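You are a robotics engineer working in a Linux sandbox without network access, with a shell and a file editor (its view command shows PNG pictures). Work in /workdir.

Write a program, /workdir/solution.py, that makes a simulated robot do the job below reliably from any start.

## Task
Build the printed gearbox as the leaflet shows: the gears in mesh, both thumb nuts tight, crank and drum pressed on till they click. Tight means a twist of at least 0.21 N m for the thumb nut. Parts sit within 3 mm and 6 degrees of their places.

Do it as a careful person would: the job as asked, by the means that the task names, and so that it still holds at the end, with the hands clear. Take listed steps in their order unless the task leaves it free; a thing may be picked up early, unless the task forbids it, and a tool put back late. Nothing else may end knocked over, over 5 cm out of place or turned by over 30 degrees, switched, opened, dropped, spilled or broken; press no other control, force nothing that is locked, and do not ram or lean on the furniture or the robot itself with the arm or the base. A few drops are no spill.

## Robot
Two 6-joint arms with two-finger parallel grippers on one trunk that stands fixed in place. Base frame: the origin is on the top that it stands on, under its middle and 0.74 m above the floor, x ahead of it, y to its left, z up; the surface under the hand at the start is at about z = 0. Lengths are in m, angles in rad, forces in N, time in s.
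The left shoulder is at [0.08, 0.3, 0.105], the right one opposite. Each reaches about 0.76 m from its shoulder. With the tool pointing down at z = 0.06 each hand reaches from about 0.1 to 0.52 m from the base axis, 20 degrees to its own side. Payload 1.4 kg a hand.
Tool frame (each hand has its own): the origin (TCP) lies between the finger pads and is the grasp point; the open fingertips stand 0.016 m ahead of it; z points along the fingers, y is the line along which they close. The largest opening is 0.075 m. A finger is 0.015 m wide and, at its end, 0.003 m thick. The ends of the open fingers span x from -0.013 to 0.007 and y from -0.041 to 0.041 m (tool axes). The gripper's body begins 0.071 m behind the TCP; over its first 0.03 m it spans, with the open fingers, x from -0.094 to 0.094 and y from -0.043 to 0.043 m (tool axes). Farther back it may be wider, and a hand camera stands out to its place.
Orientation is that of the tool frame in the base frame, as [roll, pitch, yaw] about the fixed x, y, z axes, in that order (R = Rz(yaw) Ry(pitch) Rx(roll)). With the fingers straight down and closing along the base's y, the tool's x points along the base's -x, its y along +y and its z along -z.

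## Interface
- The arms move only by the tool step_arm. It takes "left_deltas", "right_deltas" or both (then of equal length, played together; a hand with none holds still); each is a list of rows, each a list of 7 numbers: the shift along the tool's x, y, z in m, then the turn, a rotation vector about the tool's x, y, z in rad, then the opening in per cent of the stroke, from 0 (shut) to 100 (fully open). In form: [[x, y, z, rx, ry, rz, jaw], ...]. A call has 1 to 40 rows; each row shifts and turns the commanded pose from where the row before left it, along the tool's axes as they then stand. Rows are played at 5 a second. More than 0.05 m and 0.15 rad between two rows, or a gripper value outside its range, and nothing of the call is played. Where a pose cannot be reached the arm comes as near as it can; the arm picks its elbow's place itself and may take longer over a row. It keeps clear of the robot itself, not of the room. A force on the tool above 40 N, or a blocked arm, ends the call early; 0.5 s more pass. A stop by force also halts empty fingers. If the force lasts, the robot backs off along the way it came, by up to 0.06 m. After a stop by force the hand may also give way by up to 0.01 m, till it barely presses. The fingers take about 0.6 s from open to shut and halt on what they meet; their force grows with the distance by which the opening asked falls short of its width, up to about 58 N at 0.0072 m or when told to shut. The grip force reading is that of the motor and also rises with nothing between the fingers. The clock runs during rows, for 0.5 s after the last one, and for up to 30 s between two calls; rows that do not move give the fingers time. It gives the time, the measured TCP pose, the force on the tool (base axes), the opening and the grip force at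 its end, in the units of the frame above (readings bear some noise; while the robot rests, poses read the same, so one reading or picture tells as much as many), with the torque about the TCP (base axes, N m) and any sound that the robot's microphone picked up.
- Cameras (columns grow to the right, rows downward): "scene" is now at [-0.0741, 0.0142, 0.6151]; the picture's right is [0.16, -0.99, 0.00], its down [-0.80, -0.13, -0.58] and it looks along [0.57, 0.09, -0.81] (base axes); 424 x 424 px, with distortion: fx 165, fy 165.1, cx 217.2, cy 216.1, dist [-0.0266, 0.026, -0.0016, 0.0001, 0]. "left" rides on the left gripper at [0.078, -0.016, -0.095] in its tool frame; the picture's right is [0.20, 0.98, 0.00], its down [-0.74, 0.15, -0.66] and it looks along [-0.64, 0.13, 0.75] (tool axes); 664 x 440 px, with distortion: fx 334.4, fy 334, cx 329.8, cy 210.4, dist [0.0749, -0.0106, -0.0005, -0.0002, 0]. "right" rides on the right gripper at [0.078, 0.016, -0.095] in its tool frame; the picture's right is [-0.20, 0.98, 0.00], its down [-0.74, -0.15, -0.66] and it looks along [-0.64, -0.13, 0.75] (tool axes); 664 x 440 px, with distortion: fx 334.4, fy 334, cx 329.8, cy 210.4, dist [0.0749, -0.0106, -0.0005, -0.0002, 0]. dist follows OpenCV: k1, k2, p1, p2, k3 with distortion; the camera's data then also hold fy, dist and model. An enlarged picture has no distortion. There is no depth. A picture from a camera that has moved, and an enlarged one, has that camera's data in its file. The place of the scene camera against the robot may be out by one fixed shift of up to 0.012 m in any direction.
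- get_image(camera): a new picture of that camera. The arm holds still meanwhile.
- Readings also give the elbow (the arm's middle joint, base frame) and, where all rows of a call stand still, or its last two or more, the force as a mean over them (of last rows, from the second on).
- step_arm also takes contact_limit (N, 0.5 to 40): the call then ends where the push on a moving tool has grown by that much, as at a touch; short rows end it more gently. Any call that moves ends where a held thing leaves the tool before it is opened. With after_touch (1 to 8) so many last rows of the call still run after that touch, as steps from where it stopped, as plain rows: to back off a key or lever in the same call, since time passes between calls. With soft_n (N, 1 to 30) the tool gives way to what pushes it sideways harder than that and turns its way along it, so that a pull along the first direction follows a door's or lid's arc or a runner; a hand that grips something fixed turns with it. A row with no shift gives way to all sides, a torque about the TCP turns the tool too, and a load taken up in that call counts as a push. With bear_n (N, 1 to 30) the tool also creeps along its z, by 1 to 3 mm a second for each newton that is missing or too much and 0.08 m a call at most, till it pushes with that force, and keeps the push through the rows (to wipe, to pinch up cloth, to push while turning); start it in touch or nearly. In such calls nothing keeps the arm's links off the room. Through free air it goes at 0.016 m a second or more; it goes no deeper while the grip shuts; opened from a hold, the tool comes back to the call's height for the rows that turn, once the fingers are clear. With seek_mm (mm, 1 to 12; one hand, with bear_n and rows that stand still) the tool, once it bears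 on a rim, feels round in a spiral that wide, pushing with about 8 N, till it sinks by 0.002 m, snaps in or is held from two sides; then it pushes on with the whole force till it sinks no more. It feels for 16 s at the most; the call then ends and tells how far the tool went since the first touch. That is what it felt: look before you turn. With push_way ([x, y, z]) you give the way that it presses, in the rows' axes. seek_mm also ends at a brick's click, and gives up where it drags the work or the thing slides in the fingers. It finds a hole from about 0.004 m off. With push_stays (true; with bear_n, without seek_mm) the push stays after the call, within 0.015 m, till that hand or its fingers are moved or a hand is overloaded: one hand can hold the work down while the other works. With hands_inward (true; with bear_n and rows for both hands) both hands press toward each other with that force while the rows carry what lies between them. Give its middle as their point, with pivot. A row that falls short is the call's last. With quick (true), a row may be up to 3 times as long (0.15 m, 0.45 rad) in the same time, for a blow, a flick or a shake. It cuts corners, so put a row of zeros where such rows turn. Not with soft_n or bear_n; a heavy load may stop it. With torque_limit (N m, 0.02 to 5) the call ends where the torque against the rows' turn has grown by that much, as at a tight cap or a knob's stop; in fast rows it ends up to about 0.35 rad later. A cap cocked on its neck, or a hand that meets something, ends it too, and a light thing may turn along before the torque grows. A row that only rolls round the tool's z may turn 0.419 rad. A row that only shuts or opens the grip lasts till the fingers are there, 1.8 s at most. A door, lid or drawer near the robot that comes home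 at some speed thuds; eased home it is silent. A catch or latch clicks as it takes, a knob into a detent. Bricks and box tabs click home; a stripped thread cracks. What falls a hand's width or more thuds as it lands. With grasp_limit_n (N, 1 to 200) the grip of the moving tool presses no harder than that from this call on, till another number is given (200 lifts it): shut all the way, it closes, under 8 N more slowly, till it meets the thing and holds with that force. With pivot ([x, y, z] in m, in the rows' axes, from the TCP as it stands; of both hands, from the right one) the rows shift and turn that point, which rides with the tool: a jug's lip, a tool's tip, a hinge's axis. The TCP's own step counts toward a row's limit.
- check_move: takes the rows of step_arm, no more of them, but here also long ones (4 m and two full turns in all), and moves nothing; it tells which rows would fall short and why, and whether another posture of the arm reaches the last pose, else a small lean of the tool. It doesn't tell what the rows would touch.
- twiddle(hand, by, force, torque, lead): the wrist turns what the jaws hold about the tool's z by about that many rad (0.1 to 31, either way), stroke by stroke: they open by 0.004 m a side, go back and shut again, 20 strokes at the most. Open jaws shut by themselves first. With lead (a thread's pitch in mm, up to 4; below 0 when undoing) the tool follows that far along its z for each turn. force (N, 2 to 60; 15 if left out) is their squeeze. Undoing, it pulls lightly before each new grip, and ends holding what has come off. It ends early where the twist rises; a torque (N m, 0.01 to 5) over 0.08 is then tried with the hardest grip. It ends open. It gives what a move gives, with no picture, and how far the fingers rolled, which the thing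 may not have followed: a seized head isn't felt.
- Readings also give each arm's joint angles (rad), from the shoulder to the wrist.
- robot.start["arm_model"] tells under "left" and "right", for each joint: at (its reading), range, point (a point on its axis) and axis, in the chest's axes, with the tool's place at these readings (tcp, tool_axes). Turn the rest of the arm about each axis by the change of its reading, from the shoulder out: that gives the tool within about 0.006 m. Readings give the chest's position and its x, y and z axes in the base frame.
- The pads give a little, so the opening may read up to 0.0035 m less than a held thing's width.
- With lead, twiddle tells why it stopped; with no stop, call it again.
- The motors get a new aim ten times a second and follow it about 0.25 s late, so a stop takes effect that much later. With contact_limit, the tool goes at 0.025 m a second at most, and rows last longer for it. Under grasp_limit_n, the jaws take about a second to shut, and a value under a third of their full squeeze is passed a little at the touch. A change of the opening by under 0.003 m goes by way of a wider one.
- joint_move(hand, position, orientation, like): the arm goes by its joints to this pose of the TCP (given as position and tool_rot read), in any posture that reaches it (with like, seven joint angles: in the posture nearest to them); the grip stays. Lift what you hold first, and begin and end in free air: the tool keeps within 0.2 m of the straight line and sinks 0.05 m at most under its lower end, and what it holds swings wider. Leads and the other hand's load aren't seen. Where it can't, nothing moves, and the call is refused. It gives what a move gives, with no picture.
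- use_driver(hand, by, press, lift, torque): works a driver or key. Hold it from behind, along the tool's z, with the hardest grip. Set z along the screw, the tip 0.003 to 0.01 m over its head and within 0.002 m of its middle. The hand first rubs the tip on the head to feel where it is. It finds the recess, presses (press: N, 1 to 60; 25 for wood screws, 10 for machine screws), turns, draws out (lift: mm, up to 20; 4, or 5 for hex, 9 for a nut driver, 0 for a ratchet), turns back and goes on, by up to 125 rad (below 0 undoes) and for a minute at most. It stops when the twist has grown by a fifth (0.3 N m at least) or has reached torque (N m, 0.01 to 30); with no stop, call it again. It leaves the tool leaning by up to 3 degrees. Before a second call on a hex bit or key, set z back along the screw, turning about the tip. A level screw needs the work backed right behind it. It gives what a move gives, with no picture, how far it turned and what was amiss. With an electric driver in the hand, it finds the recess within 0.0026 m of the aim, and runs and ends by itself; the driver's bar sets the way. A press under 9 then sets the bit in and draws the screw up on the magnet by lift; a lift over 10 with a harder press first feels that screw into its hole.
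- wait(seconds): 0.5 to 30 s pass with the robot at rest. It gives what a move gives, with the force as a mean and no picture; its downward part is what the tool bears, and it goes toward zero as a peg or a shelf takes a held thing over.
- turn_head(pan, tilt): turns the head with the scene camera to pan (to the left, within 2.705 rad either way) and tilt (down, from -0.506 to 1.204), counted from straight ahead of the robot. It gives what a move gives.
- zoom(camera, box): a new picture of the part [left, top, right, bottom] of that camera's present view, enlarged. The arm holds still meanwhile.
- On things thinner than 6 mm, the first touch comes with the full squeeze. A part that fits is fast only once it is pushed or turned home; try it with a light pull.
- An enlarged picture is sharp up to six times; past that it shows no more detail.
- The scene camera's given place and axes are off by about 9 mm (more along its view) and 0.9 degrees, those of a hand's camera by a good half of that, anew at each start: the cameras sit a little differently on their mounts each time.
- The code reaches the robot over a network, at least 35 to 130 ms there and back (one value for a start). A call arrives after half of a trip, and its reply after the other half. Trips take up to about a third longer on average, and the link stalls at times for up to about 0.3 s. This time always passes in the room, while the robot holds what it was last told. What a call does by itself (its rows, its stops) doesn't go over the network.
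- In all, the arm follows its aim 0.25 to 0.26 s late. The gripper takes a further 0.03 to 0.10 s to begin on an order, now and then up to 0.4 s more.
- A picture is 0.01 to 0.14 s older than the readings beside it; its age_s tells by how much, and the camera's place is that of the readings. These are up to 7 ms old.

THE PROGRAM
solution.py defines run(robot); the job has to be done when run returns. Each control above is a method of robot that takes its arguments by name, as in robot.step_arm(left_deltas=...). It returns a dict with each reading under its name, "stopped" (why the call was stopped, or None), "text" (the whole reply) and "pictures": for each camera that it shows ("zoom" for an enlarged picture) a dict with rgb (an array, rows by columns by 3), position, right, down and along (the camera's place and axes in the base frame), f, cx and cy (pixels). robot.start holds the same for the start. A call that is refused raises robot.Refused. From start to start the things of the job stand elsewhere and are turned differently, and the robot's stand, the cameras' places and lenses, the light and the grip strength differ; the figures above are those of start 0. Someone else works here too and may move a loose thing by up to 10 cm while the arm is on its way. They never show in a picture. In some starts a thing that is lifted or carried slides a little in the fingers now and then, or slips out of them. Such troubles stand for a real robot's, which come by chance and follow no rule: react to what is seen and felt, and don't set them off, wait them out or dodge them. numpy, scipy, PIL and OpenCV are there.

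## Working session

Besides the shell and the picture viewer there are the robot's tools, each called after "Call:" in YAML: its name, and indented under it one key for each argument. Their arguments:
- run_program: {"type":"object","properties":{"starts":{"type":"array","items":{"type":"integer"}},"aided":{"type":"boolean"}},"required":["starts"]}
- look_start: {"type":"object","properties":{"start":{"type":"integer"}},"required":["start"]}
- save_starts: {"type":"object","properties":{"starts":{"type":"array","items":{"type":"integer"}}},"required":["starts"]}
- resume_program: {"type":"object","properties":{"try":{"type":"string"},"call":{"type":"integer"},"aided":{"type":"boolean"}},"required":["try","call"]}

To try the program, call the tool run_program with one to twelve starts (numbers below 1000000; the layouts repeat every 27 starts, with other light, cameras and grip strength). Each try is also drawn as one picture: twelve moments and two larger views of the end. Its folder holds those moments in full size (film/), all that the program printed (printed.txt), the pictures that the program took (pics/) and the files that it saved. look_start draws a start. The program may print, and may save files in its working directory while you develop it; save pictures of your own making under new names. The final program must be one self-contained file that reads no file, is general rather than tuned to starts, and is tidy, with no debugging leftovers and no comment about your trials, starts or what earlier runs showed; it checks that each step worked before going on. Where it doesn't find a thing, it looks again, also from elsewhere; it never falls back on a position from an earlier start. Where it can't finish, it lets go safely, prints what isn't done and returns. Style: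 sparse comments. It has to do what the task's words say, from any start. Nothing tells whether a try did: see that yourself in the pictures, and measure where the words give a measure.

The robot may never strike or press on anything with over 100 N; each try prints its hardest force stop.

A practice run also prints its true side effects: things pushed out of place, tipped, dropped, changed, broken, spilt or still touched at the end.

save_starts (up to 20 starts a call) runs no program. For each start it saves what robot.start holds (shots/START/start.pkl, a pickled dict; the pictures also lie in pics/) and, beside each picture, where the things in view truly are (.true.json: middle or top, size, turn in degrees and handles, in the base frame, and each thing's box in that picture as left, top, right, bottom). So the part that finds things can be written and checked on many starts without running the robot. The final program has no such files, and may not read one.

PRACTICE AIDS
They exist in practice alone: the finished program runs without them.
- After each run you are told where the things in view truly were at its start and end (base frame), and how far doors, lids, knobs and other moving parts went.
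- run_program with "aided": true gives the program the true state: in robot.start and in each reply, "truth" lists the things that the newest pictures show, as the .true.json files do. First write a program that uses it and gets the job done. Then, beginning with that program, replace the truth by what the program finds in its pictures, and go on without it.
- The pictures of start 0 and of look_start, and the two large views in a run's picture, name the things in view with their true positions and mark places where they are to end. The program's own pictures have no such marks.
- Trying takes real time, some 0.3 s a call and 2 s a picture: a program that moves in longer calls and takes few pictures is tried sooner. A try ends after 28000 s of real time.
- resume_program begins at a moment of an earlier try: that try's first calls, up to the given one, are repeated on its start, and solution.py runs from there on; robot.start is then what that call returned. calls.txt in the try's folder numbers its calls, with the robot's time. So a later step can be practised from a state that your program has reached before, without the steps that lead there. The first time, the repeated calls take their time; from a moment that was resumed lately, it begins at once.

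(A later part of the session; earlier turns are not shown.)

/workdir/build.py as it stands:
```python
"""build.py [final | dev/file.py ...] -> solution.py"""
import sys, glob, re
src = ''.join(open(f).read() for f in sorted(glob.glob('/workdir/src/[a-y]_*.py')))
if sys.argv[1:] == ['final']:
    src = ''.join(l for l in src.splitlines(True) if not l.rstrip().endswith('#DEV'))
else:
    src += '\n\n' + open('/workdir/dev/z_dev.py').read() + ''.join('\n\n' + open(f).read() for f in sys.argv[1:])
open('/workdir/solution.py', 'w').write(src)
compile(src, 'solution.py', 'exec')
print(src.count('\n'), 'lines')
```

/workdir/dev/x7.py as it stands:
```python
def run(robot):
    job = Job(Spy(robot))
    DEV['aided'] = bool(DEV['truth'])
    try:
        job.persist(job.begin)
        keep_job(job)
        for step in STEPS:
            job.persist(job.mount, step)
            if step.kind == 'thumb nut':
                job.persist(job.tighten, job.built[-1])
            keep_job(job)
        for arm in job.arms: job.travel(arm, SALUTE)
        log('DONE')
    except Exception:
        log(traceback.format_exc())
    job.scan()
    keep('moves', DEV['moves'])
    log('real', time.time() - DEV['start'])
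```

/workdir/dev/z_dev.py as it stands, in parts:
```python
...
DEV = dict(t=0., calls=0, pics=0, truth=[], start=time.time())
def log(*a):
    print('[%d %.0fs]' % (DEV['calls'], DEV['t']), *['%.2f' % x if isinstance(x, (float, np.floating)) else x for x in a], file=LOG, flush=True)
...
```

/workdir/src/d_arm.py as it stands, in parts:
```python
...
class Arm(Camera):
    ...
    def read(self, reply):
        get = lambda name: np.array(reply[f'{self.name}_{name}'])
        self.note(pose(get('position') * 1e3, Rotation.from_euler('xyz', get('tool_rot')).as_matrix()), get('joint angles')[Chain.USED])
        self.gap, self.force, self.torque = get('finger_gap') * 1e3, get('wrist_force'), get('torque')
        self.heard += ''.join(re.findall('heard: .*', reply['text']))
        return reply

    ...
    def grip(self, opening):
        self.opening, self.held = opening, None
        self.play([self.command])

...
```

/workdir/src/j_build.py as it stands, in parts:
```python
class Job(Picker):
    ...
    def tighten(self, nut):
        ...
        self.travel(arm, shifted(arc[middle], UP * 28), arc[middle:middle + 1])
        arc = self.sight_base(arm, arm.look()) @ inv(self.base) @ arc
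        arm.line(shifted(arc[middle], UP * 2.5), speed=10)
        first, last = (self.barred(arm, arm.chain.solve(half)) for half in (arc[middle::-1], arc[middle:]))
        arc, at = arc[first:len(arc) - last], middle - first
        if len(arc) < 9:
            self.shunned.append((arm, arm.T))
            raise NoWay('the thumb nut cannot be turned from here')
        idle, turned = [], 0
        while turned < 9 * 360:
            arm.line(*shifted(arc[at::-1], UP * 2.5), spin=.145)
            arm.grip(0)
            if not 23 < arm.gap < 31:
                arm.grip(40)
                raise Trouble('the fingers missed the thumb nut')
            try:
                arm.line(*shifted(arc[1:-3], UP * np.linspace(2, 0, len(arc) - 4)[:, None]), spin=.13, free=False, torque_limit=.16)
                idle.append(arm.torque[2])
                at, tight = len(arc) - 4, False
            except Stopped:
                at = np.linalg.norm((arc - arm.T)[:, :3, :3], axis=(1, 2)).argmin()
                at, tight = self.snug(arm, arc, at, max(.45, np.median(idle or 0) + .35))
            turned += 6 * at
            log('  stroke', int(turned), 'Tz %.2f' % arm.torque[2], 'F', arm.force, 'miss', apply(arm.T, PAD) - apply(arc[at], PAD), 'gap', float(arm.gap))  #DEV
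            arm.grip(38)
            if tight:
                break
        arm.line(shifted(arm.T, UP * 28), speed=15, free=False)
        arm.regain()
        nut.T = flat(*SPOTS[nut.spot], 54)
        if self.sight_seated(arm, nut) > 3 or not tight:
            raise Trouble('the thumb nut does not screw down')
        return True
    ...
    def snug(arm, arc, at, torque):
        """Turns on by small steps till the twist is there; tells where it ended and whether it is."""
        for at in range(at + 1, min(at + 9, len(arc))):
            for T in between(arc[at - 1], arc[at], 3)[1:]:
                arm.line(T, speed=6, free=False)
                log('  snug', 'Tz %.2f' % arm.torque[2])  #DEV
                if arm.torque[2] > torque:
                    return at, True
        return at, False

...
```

```bash
cd /workdir && grep -v -e ' sight ' -e travel -e 'grasp miss' -e '  gap' runs/029_start7/log.txt | cut -c1-200  | sed 's/truth//g'
```

```text
[356 0s] STEP thumb nut threaded 1 left cost 0.97 tilt 16.00 (242.4 -156.8 0.0 yaw 2.3 lean 0.0)
[361 483s] TROUBLE Trouble('the thumb nut has been moved')
[361 483s] STEP thumb nut threaded 1 left cost 0.88 tilt 8.00 (310.7 -114.0 3.0 yaw 4.7 lean 0.0)
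[375 502s]   held thumb nut share 0.81 n 192 support 0.31 moved [-0.6 -0.1  0.4  0.6  1.2 -0.7] lean 0.29  [312. 161.  86.] err [-1.8 11.  -0.3] yaw 30.0 tilt 1
[376 502s]   base left sigma [0.4 0.4 0.5 1.8 1.9 1.5] share 0.72 support 0.47 n 224 miss [ 0.2  0.2  0.1 -1.6 -0.3 -0.7]
[379 506s]   over [0.1 0.1 8.1] [-0.  -0.2 -0.2]
[380 506s]   true  [313. 163.  76.] err [-1.7 10.   0. ] yaw 29.0 tilt 0  [334.  58.  33.] err [ 2.2 11.8 -0.6] yaw -88.0 tilt 0
[381 508s]   lower -2.50 [-0.3  0.2 -1. ] F [ 0.9 -0.3 12.8]
[382 512s]   twisted [ 1.3 -1.3 -0.5] F [0.1 0.5 6.5]
[385 514s]   base left sigma [0.4 0.4 0.5 1.7 1.8 1.5] share 0.70 support 0.46 n 222 miss [ 0.2  0.2 -0.  -0.5 -0.6 -0.4]
[385 514s]   seated thumb nut share 0.99 n 90 off [ 0.1  0.2 12.8  0.5 -0.1  0.5]  [313. 162.  68.] err [-2.4 10.2 -0. ] yaw 22.0 tilt 0
[385 514s] TIGHTEN threaded 1 left cost 2.18 arc 240 tilt 0.00
[388 518s]   base left sigma [0.4 0.4 0.5 1.7 1.9 1.4] share 0.72 support 0.49 n 243 miss [ 0.   0.4  0.  -2.2 -1.4 -1.2]
[394 534s]   stroke 216 Tz 0.07 F [-1.  -0.9  8. ] miss [ 0.2 -1.7  3.1] gap 26.50
[398 552s]   stroke 432 Tz 0.09 F [-0.8 -1.4  9.4] miss [ 0.  -1.9  2.9] gap 26.30
[402 567s]   stroke 648 Tz 0.12 F [-0.1 -1.4  7.7] miss [ 0.4 -1.2  2.5] gap 26.70
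[406 582s]   stroke 864 Tz 0.08 F [-0.4 -1.9  8.2] miss [ 0.5 -1.   2.7] gap 26.70
[410 601s]   stroke 1080 Tz 0.03 F [ 1.1 -1.6  8.1] miss [ 0.4 -1.4  3. ] gap 26.70
[414 618s]   stroke 1296 Tz 0.05 F [-1.9 -0.4  6.1] miss [ 0.2 -1.7  2.6] gap 26.70
[418 637s]   stroke 1512 Tz 0.06 F [ 0.  -2.2  7.1] miss [ 0.7 -0.6  3. ] gap 26.40
[422 654s]   stroke 1728 Tz 0.06 F [ 0.  -1.1  9.1] miss [ 0.8 -1.3  2.6] gap 26.00
[426 671s]   stroke 1944 Tz 0.01 F [ 3.7 -2.2 11.4] miss [ 0.4 -1.4  2.7] gap 26.30
[430 687s]   stroke 2160 Tz 0.10 F [ 1.4 -0.6  9.5] miss [ 0.2 -1.8  2.4] gap 26.60
[434 698s]    < step_arm {'torque_limit': 0.16} stopped in row 4 (left hand): the torque grew by the amount asked; the commanded pose is now the measured one 
[435 699s]   snug Tz -0.17
[436 700s]   snug Tz 0.28
[437 701s]   snug Tz 0.31
[438 702s]   snug Tz 0.35
[439 704s]   snug Tz 0.45
[440 705s]   snug Tz 0.49
[440 705s]   stroke 2190 Tz 0.49 F [-2.7 -0.2  1.7] miss [-0.2  0.1  0.8] gap 27.00
[444 708s]   base left sigma [0.5 0.5 0.5 2.1 2.2 1.6] share 0.98 support 0.51 n 114 miss [ 0.   0.  -0.5 -1.1 -1.4 -0.9]
[444 708s]   seated thumb nut share 0.78 n 69 off [ 0.1  0.2 16.8 -0.4 -0.3 -1.1]  [313. 162.  61.] err [-3.  11.1 -0.7] yaw 6.0 tilt 0
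[444 708s] STEP thumb nut threaded 2 right cost 0.69 tilt 8.00 (384.3 -129.6 0.0 yaw 5.7 lean 0.0)
[457 727s]   held thumb nut share 0.80 n 177 support 0.38 moved [-0.2 -0.1  0.1  0.5  0.4 -1. ] lean 0.24  [354. -45.  84.] err [ 6.5 11.5 -0.9] yaw -19.0 tilt 0
[458 727s]   base right sigma [0.4 0.4 0.5 1.8 1.8 1.4] share 0.80 support 0.48 n 244 miss [ 0.2  0.1  0.1  1.1 -0.6  0.2]
[460 730s]   over [-0.2 -0.1  7.3] [ 0.   0.  -0.1]
[461 730s]   true  [353. -48.  76.] err [ 6.9 11.2 -0.6] yaw -19.0 tilt 0  [334.  58.  33.] err [1.  9.7 0.2] yaw -88.0 tilt 0
[462 732s]   lower -2.50 [-1.2 -0.3  3.3] F [ 1.9  1.3 16. ]
[463 736s]   twisted [0.4 0.3 3.6] F [-3.5 -2.7  9.2]
[464 753s]    < step_arm {'bear_n': 8, 'push_way': [0.14004373162623382, -0.001900029615228422, 0.990143496226512], 'seek_mm': 4} None the right tool went since the first touch: [0.0006, 0.0013, -0.00
[464 753s]   seek [-0.4  1.2 -2.4] F [ 0.7 -3.2  8.1]
[468 756s]   base right sigma [0.4 0.4 0.5 1.7 1.8 1.4] share 0.78 support 0.47 n 228 miss [ 0.1  0.1 -0.   1.1  0.5  0.3]
[468 756s]   seated thumb nut share 0.95 n 83 off [-0.1  0.2  0.8  0.6  0.2  0.8]  [354. -46.  68.] err [6.7 9.8 0.1] yaw -17.0 tilt 0
[468 756s] TIGHTEN threaded 2 right cost 2.73 arc 234 tilt 8.00
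[471 760s]   base right sigma [0.4 0.4 0.5 1.7 1.8 1.4] share 0.75 support 0.54 n 253 miss [ 0.4  0.2 -0.3  1.3  1.   0.9]
[477 776s]    < step_arm {'torque_limit': 0.16} stopped in row 25 (right hand): the torque grew by the amount asked; the commanded pose is now the measured one 
[478 777s]   snug Tz 0.04
[479 778s]   snug Tz 0.03
[480 779s]   snug Tz 0.09
[481 780s]   snug Tz 0.05
[482 781s]   snug Tz 0.06
[483 783s]   snug Tz 0.03
[484 784s]   snug Tz 0.06
[485 785s]   snug Tz 0.05
[486 786s]   snug Tz 0.05
[487 787s]   snug Tz 0.04
[488 788s]   snug Tz 0.05
[489 790s]   snug Tz 0.05
[490 791s]   snug Tz 0.06
[491 792s]   snug Tz 0.04
[492 793s]   snug Tz 0.08
[493 794s]   snug Tz 0.05
[493 794s]   stroke 216 Tz 0.05 F [-1.4  2.  -1. ] miss [-1.3  2.   1.1] gap 26.50
[497 807s]    < step_arm {'torque_limit': 0.16} stopped in row 18 (right hand): the torque grew by the amount asked; the commanded pose is now the measured one 
[498 808s]   snug Tz 0.07
[499 809s]   snug Tz 0.07
[500 810s]   snug Tz 0.11
[501 812s]   snug Tz 0.08
[502 813s]   snug Tz 0.05
[503 814s]   snug Tz 0.07
[504 815s]   snug Tz 0.07
[505 816s]   snug Tz 0.06
[506 818s]   snug Tz 0.11
[507 819s]   snug Tz 0.06
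[508 820s]   snug Tz 0.06
[509 821s]   snug Tz 0.08
[510 822s]   snug Tz 0.07
[511 824s]   snug Tz 0.07
[512 825s]   snug Tz 0.07
[513 826s]   snug Tz 0.04
[513 826s]   stroke 372 Tz 0.04 F [0.7 4.5 4.2] miss [-1.5  1.   1.4] gap 26.40
[517 840s]    < step_arm {'torque_limit': 0.16} stopped in row 21 (right hand): the torque grew by the amount asked; the commanded pose is now the measured one 
[518 841s]   snug Tz 0.05
[519 842s]   snug Tz 0.05
[520 843s]   snug Tz 0.05
[521 845s]   snug Tz 0.06
[522 846s]   snug Tz 0.11
[523 847s]   snug Tz 0.05
[524 848s]   snug Tz 0.07
[525 849s]   snug Tz 0.04
[526 851s]   snug Tz 0.09
[527 852s]   snug Tz 0.08
[528 853s]   snug Tz 0.08
[529 854s]   snug Tz 0.03
[530 855s]   snug Tz 0.08
[531 856s]   snug Tz 0.09
[532 858s]   snug Tz 0.07
[533 859s]   snug Tz 0.05
[533 859s]   stroke 558 Tz 0.05 F [0.5 1.6 4.8] miss [-1.9  2.   1.3] gap 27.00
[537 872s]    < step_arm {'torque_limit': 0.16} stopped in row 17 (right hand): the torque grew by the amount asked; the commanded pose is now the measured one 
[538 873s]   snug Tz 0.01
[539 874s]   snug Tz 0.05
[540 875s]   snug Tz 0.10
[541 877s]   snug Tz 0.06
[542 878s]   snug Tz 0.05
[543 879s]   snug Tz 0.06
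[544 880s]   snug Tz 0.08
[545 881s]   snug Tz 0.07
[546 882s]   snug Tz 0.07
[547 884s]   snug Tz 0.02
[548 885s]   snug Tz 0.02
[549 886s]   snug Tz 0.07
[550 887s]   snug Tz 0.04
[551 888s]   snug Tz 0.05
[552 890s]   snug Tz 0.05
[553 891s]   snug Tz 0.06
[553 891s]   stroke 708 Tz 0.06 F [2.9 3.6 5.2] miss [-1.7  0.8  1. ] gap 26.90
[557 905s]    < step_arm {'torque_limit': 0.16} stopped in row 20 (right hand): the torque grew by the amount asked; the commanded pose is now the measured one 
[558 906s]   snug Tz 0.10
[559 907s]   snug Tz 0.05
[560 908s]   snug Tz 0.07
[561 910s]   snug Tz 0.07
[562 911s]   snug Tz 0.07
[563 912s]   snug Tz 0.07
[564 913s]   snug Tz 0.08
[565 914s]   snug Tz 0.05
[566 915s]   snug Tz 0.04
[567 916s]   snug Tz 0.07
[568 918s]   snug Tz 0.02
[569 919s]   snug Tz 0.07
[570 920s]   snug Tz 0.04
[571 921s]   snug Tz 0.06
[572 922s]   snug Tz 0.06
[573 924s]   snug Tz 0.07
[573 924s]   stroke 882 Tz 0.07 F [1.4 2.5 3.6] miss [-1.3  1.3  1.3] gap 26.80
[577 938s]    < step_arm {'torque_limit': 0.16} stopped in row 21 (right hand): the torque grew by the amount asked; the commanded pose is now the measured one 
[578 939s]   snug Tz 0.05
[579 940s]   snug Tz 0.07
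[580 941s]   snug Tz 0.05
[581 943s]   snug Tz 0.06
[582 944s]   snug Tz 0.06
[583 945s]   snug Tz 0.05
[584 946s]   snug Tz 0.07
[585 947s]   snug Tz 0.07
[586 948s]   snug Tz 0.02
[587 950s]   snug Tz 0.08
[588 951s]   snug Tz 0.07
[589 952s]   snug Tz 0.04
[590 953s]   snug Tz 0.05
[591 955s]   snug Tz 0.07
[592 956s]   snug Tz 0.08
[593 957s]   snug Tz 0.07
[593 957s]   stroke 1062 Tz 0.07 F [0.6 3.6 0.1] miss [-1.1  1.3  0.6] gap 26.80
[597 971s]    < step_arm {'torque_limit': 0.16} stopped in row 22 (right hand): the torque grew by the amount asked; the commanded pose is now the measured one 
[598 973s]   snug Tz 0.05
[599 974s]   snug Tz 0.06
[600 975s]   snug Tz 0.02
[601 976s]   snug Tz 0.08
[602 977s]   snug Tz 0.07
[603 978s]   snug Tz 0.06
[604 980s]   snug Tz 0.06
[605 981s]   snug Tz 0.04
[606 982s]   snug Tz 0.04
[607 983s]   snug Tz 0.04
[608 984s]   snug Tz 0.04
[609 986s]   snug Tz 0.03
[610 987s]   snug Tz 0.02
[611 988s]   snug Tz 0.08
[612 989s]   snug Tz 0.05
[613 990s]   snug Tz 0.06
[613 990s]   stroke 1248 Tz 0.06 F [1.  1.1 1. ] miss [-0.7  1.   1.7] gap 26.90
[617 1006s]    < step_arm {'torque_limit': 0.16} stopped in row 23 (right hand): the torque grew by the amount asked; the commanded pose is now the measured one 
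[618 1007s]   snug Tz 0.04
[619 1008s]   snug Tz 0.09
[620 1009s]   snug Tz 0.08
[621 1010s]   snug Tz 0.04
[622 1012s]   snug Tz 0.04
[623 1013s]   snug Tz 0.05
[624 1014s]   snug Tz 0.05
[625 1015s]   snug Tz 0.05
[626 1016s]   snug Tz 0.08
[627 1018s]   snug Tz 0.04
[628 1019s]   snug Tz 0.08
[629 1020s]   snug Tz 0.06
[630 1021s]   snug Tz 0.06
[631 1022s]   snug Tz 0.07
[632 1023s]   snug Tz 0.03
[633 1025s]   snug Tz 0.06
[633 1025s]   stroke 1446 Tz 0.06 F [2.7 2.6 4.6] miss [-1.1  2.2  1.4] gap 26.70
[637 1043s]   stroke 1656 Tz 0.07 F [1.7 1.5 1.4] miss [-0.4  0.9  1.3] gap 26.20
[641 1059s]    < step_arm {'torque_limit': 0.16} stopped in row 27 (right hand): the torque grew by the amount asked; the commanded pose is now the measured one 
[642 1060s]   snug Tz 0.07
[643 1062s]   snug Tz 0.03
[644 1063s]   snug Tz 0.04
[645 1064s]   snug Tz 0.03
[646 1065s]   snug Tz 0.07
[647 1066s]   snug Tz 0.00
[648 1067s]   snug Tz 0.06
[649 1068s]   snug Tz 0.08
[650 1070s]   snug Tz 0.07
[651 1071s]   snug Tz 0.10
[652 1072s]   snug Tz 0.02
[653 1073s]   snug Tz 0.05
[654 1074s]   snug Tz 0.08
[655 1076s]   snug Tz 0.05
[656 1077s]   snug Tz 0.09
[657 1078s]   snug Tz 0.06
[657 1078s]   stroke 1878 Tz 0.06 F [2.3 3.2 0.8] miss [-0.1  0.7  1. ] gap 26.30
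[661 1094s]    < step_arm {'torque_limit': 0.16} stopped in row 20 (right hand): the torque grew by the amount asked; the commanded pose is now the measured one 
[662 1095s]   snug Tz 0.03
[663 1096s]   snug Tz 0.07
[664 1097s]   snug Tz 0.06
[665 1099s]   snug Tz 0.06
[666 1100s]   snug Tz 0.06
[667 1101s]   snug Tz 0.08
[668 1102s]   snug Tz 0.06
[669 1103s]   snug Tz 0.04
[670 1104s]   snug Tz 0.06
[671 1106s]   snug Tz 0.03
[672 1107s]   snug Tz 0.05
[673 1108s]   snug Tz 0.05
[674 1109s]   snug Tz 0.09
[675 1110s]   snug Tz 0.04
[676 1112s]   snug Tz 0.04
[677 1113s]   snug Tz 0.07
[677 1113s]   stroke 2052 Tz 0.07 F [2.5 2.3 4.6] miss [-1.4  1.3  2. ] gap 26.90
[681 1131s]   stroke 2262 Tz 0.07 F [1.2 2.2 2.1] miss [-0.3  0.7  0.8] gap 26.50
[685 1150s]    < step_arm {'torque_limit': 0.16} stopped in row 27 (right hand): the torque grew by the amount asked; the commanded pose is now the measured one 
[686 1151s]   snug Tz 0.08
[687 1152s]   snug Tz 0.07
[688 1154s]   snug Tz 0.09
[689 1155s]   snug Tz 0.08
[690 1156s]   snug Tz 0.05
[691 1157s]   snug Tz 0.07
[692 1158s]   snug Tz 0.10
[693 1159s]   snug Tz 0.08
[694 1160s]   snug Tz 0.08
[695 1162s]   snug Tz 0.10
[696 1163s]   snug Tz 0.10
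[697 1164s]   snug Tz 0.11
[698 1165s]   snug Tz 0.11
[699 1166s]   snug Tz 0.09
[700 1168s]   snug Tz 0.09
[701 1169s]   snug Tz 0.10
[701 1169s]   stroke 2490 Tz 0.10 F [1.1 0.3 0.7] miss [-0.5  1.7  1.1] gap 26.30
[705 1184s]    < step_arm {'torque_limit': 0.16} stopped in row 19 (right hand): the torque grew by the amount asked; the commanded pose is now the measured one 
[706 1186s]   snug Tz 0.10
[707 1187s]   snug Tz 0.09
[708 1188s]   snug Tz 0.11
[709 1189s]   snug Tz 0.10
[710 1191s]   snug Tz 0.11
[711 1192s]   snug Tz 0.07
[712 1193s]   snug Tz 0.14
[713 1194s]   snug Tz 0.11
[714 1195s]   snug Tz 0.10
[715 1196s]   snug Tz 0.11
[716 1198s]   snug Tz 0.09
[717 1199s]   snug Tz 0.05
[718 1200s]   snug Tz 0.12
[719 1201s]   snug Tz 0.09
[720 1202s]   snug Tz 0.09
[721 1204s]   snug Tz 0.10
[721 1204s]   stroke 2652 Tz 0.10 F [3.2 3.  4.9] miss [-1.1  1.4  1.9] gap 26.50
[725 1217s]    < step_arm {'torque_limit': 0.16} stopped in row 17 (right hand): the torque grew by the amount asked; the commanded pose is now the measured one 
[726 1218s]   snug Tz 0.16
[727 1219s]   snug Tz 0.13
[728 1220s]   snug Tz 0.12
[729 1222s]   snug Tz 0.15
[730 1223s]   snug Tz 0.15
[731 1224s]   snug Tz 0.12
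[732 1225s]   snug Tz 0.13
[733 1226s]   snug Tz 0.10
[734 1228s]   snug Tz 0.17
[735 1229s]   snug Tz 0.14
[736 1230s]   snug Tz 0.12
[737 1231s]   snug Tz 0.16
[738 1232s]   snug Tz 0.15
[739 1234s]   snug Tz 0.14
[740 1235s]   snug Tz 0.10
[741 1236s]   snug Tz 0.11
[741 1236s]   stroke 2808 Tz 0.11 F [-1.3 -0.8  0.2] miss [-0.6  1.2  1.3] gap 26.30
[745 1244s]    < step_arm {'torque_limit': 0.16} stopped in row 3 (right hand): the torque grew by the amount asked; the commanded pose is now the measured one 
[746 1245s]   snug Tz -0.02
[747 1246s]   snug Tz 0.17
[748 1248s]   snug Tz 0.15
[749 1249s]   snug Tz 0.18
[750 1250s]   snug Tz 0.47
[750 1250s]   stroke 2826 Tz 0.47 F [-4.1 -3.8  5.9] miss [0.3 0.4 2.3] gap 26.40
[754 1254s]   base right sigma [0.5 0.5 0.5 2.  2.  1.6] share 0.62 support 0.41 n 183 miss [-0.3  0.2  0.1  1.2  0.1 -1.4]
[754 1254s]   seated thumb nut share 0.98 n 81 off [ 0.2 -0.1  7.  -0.  -0.2 -0.1]  [355. -47.  59.] err [ 5.3 10.1  0.3] yaw 57.0 tilt 0
[754 1254s] STEP crank A left cost 1.89 tilt 0.00 (366.2 266.1 0.0 yaw -119.9 lean 0.0)
[767 1275s]   held crank share 0.74 n 109 support 0.35 moved [-0.2  1.2 -0.5  3.  -1.5 -0.1] lean 0.76  [330.  97.  96.] err [-1.   9.1 -0.5] yaw -89.0 tilt 1
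[768 1275s]   base left sigma [0.5 0.5 0.5 1.9 2.  1.4] share 0.83 support 0.34 n 134 miss [-0.1 -0.1 -0.1 -0.4  0.9 -1.2]
[770 1278s]   over [-0.5  0.2 11.9] [-0.   0.1  0.1]
[771 1278s]   true  [334. 104.  84.] err [-2.3  9.4 -0.1] yaw -88.0 tilt 1  [334.  58.  33.] err [ 1.6 10.2 -1.1] yaw -88.0 tilt 0
[772 1280s]   lower 3.50 [-0.2 -0.2  3.8] F [-0.7 -0.4  1.7]
[773 1281s]    < step_arm {} None heard: snap
[773 1281s]   lower -2.50 [-0.5 -0.2  0.3] F [ 0.9  0.3 12.8]
[776 1284s]   base left sigma [0.5 0.5 0.5 1.8 1.9 1.4] share 0.86 support 0.45 n 150 miss [ 0.1 -0.  -0.3 -0.1 -1.6 -0.6]
[776 1284s]   seated crank share 0.95 n 81 off [ 0.5  0.7 -0.2  0.9  0.1  1.3]  [333. 102.  73.] err [-2.7 10.8 -0.6] yaw -88.0 tilt 0
[776 1284s] STEP winding drum D left cost 1.54 tilt 0.00 (364.8 372.5 0.0 yaw 2.3 lean 0.0)
[787 1301s]   held winding drum share 0.98 n 186 support 0.71 moved [ 1.1  1.1 -0.7 -0.4  0.1 -0.6] lean 1.33  [335.  -3.  90.] err [ 4.9 10.9 -1.5] yaw 99.0 tilt 1
[788 1301s]   base left sigma [0.5 0.4 0.5 1.7 1.9 1.4] share 0.75 support 0.44 n 204 miss [ 0.  -0.3  0.2  0.3  1.5 -0.7]
[792 1307s]   over [-0.3  0.5 12.2] [ 0.1  0.  -0. ]
[793 1307s]   true  [336.   2.  80.] err [ 3.8  9.8 -0.9] yaw 101.0 tilt 0  [334.  58.  33.] err [ 1.8  9.9 -0.6] yaw -88.0 tilt 0
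[794 1308s]   lower 3.50 [-1.6 -0.5  7.5] F [ 1.6 -0.7 11.2]
[795 1312s]   twisted [ 0.4 -0.8  3.7] F [ 2.5 -3.7  1.1]
[796 1314s]    < step_arm {} None heard: snap
[796 1314s]   lower -2.50 [-0.8 -0.8 -0.7] F [ 3.6 -3.8  3.8]
[799 1316s]   base left sigma [0.4 0.4 0.5 1.7 1.8 1.3] share 0.75 support 0.48 n 189 miss [-0.  -0.1 -0.1  1.1  0.2 -1. ]
[799 1316s]   seated winding drum share 0.99 n 108 off [ 0.2 -0.3 -2.5  0.9 -0.5 -1. ]  [336.   1.  67.] err [ 3.   9.2 -0.8] yaw 101.0 tilt 0
[803 1322s] DONE
[803 1322s] real 1833.45
```

```bash
cd /workdir && python3 - <<'EOF'
def sub(f, a, b):
    s = open(f).read(); assert s.count(a) == 1, (f, a, s.count(a)); open(f, 'w').write(s.replace(a, b))
f='src/j_build.py'
sub(f, "idle, turned = [], 0", "idle, turned, limit = [], 0, .24")
sub(f, "torque_limit=.16)", "torque_limit=limit)")
sub(f, "np.median(idle or 0) + .35))\n", "np.median(idle or 0) + .35))\n                limit = min(limit + .05, .4)\n")
sub(f, "min(at + 9, len(arc))", "min(at + 5, len(arc))")
sub(f, "                log('  snug', 'Tz %.2f' % arm.torque[2])  #DEV\n", "                DEV.setdefault('snug', []).append(float(arm.torque[2]))  #DEV\n")
sub(f, "'gap', float(arm.gap))  #DEV\n            arm.grip(38)", "'gap', float(arm.gap), DEV.pop('snug', ''))  #DEV\n            arm.grip(38)")
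EOF
python3 build.py dev/x7.py
```

```text
1756 lines
```

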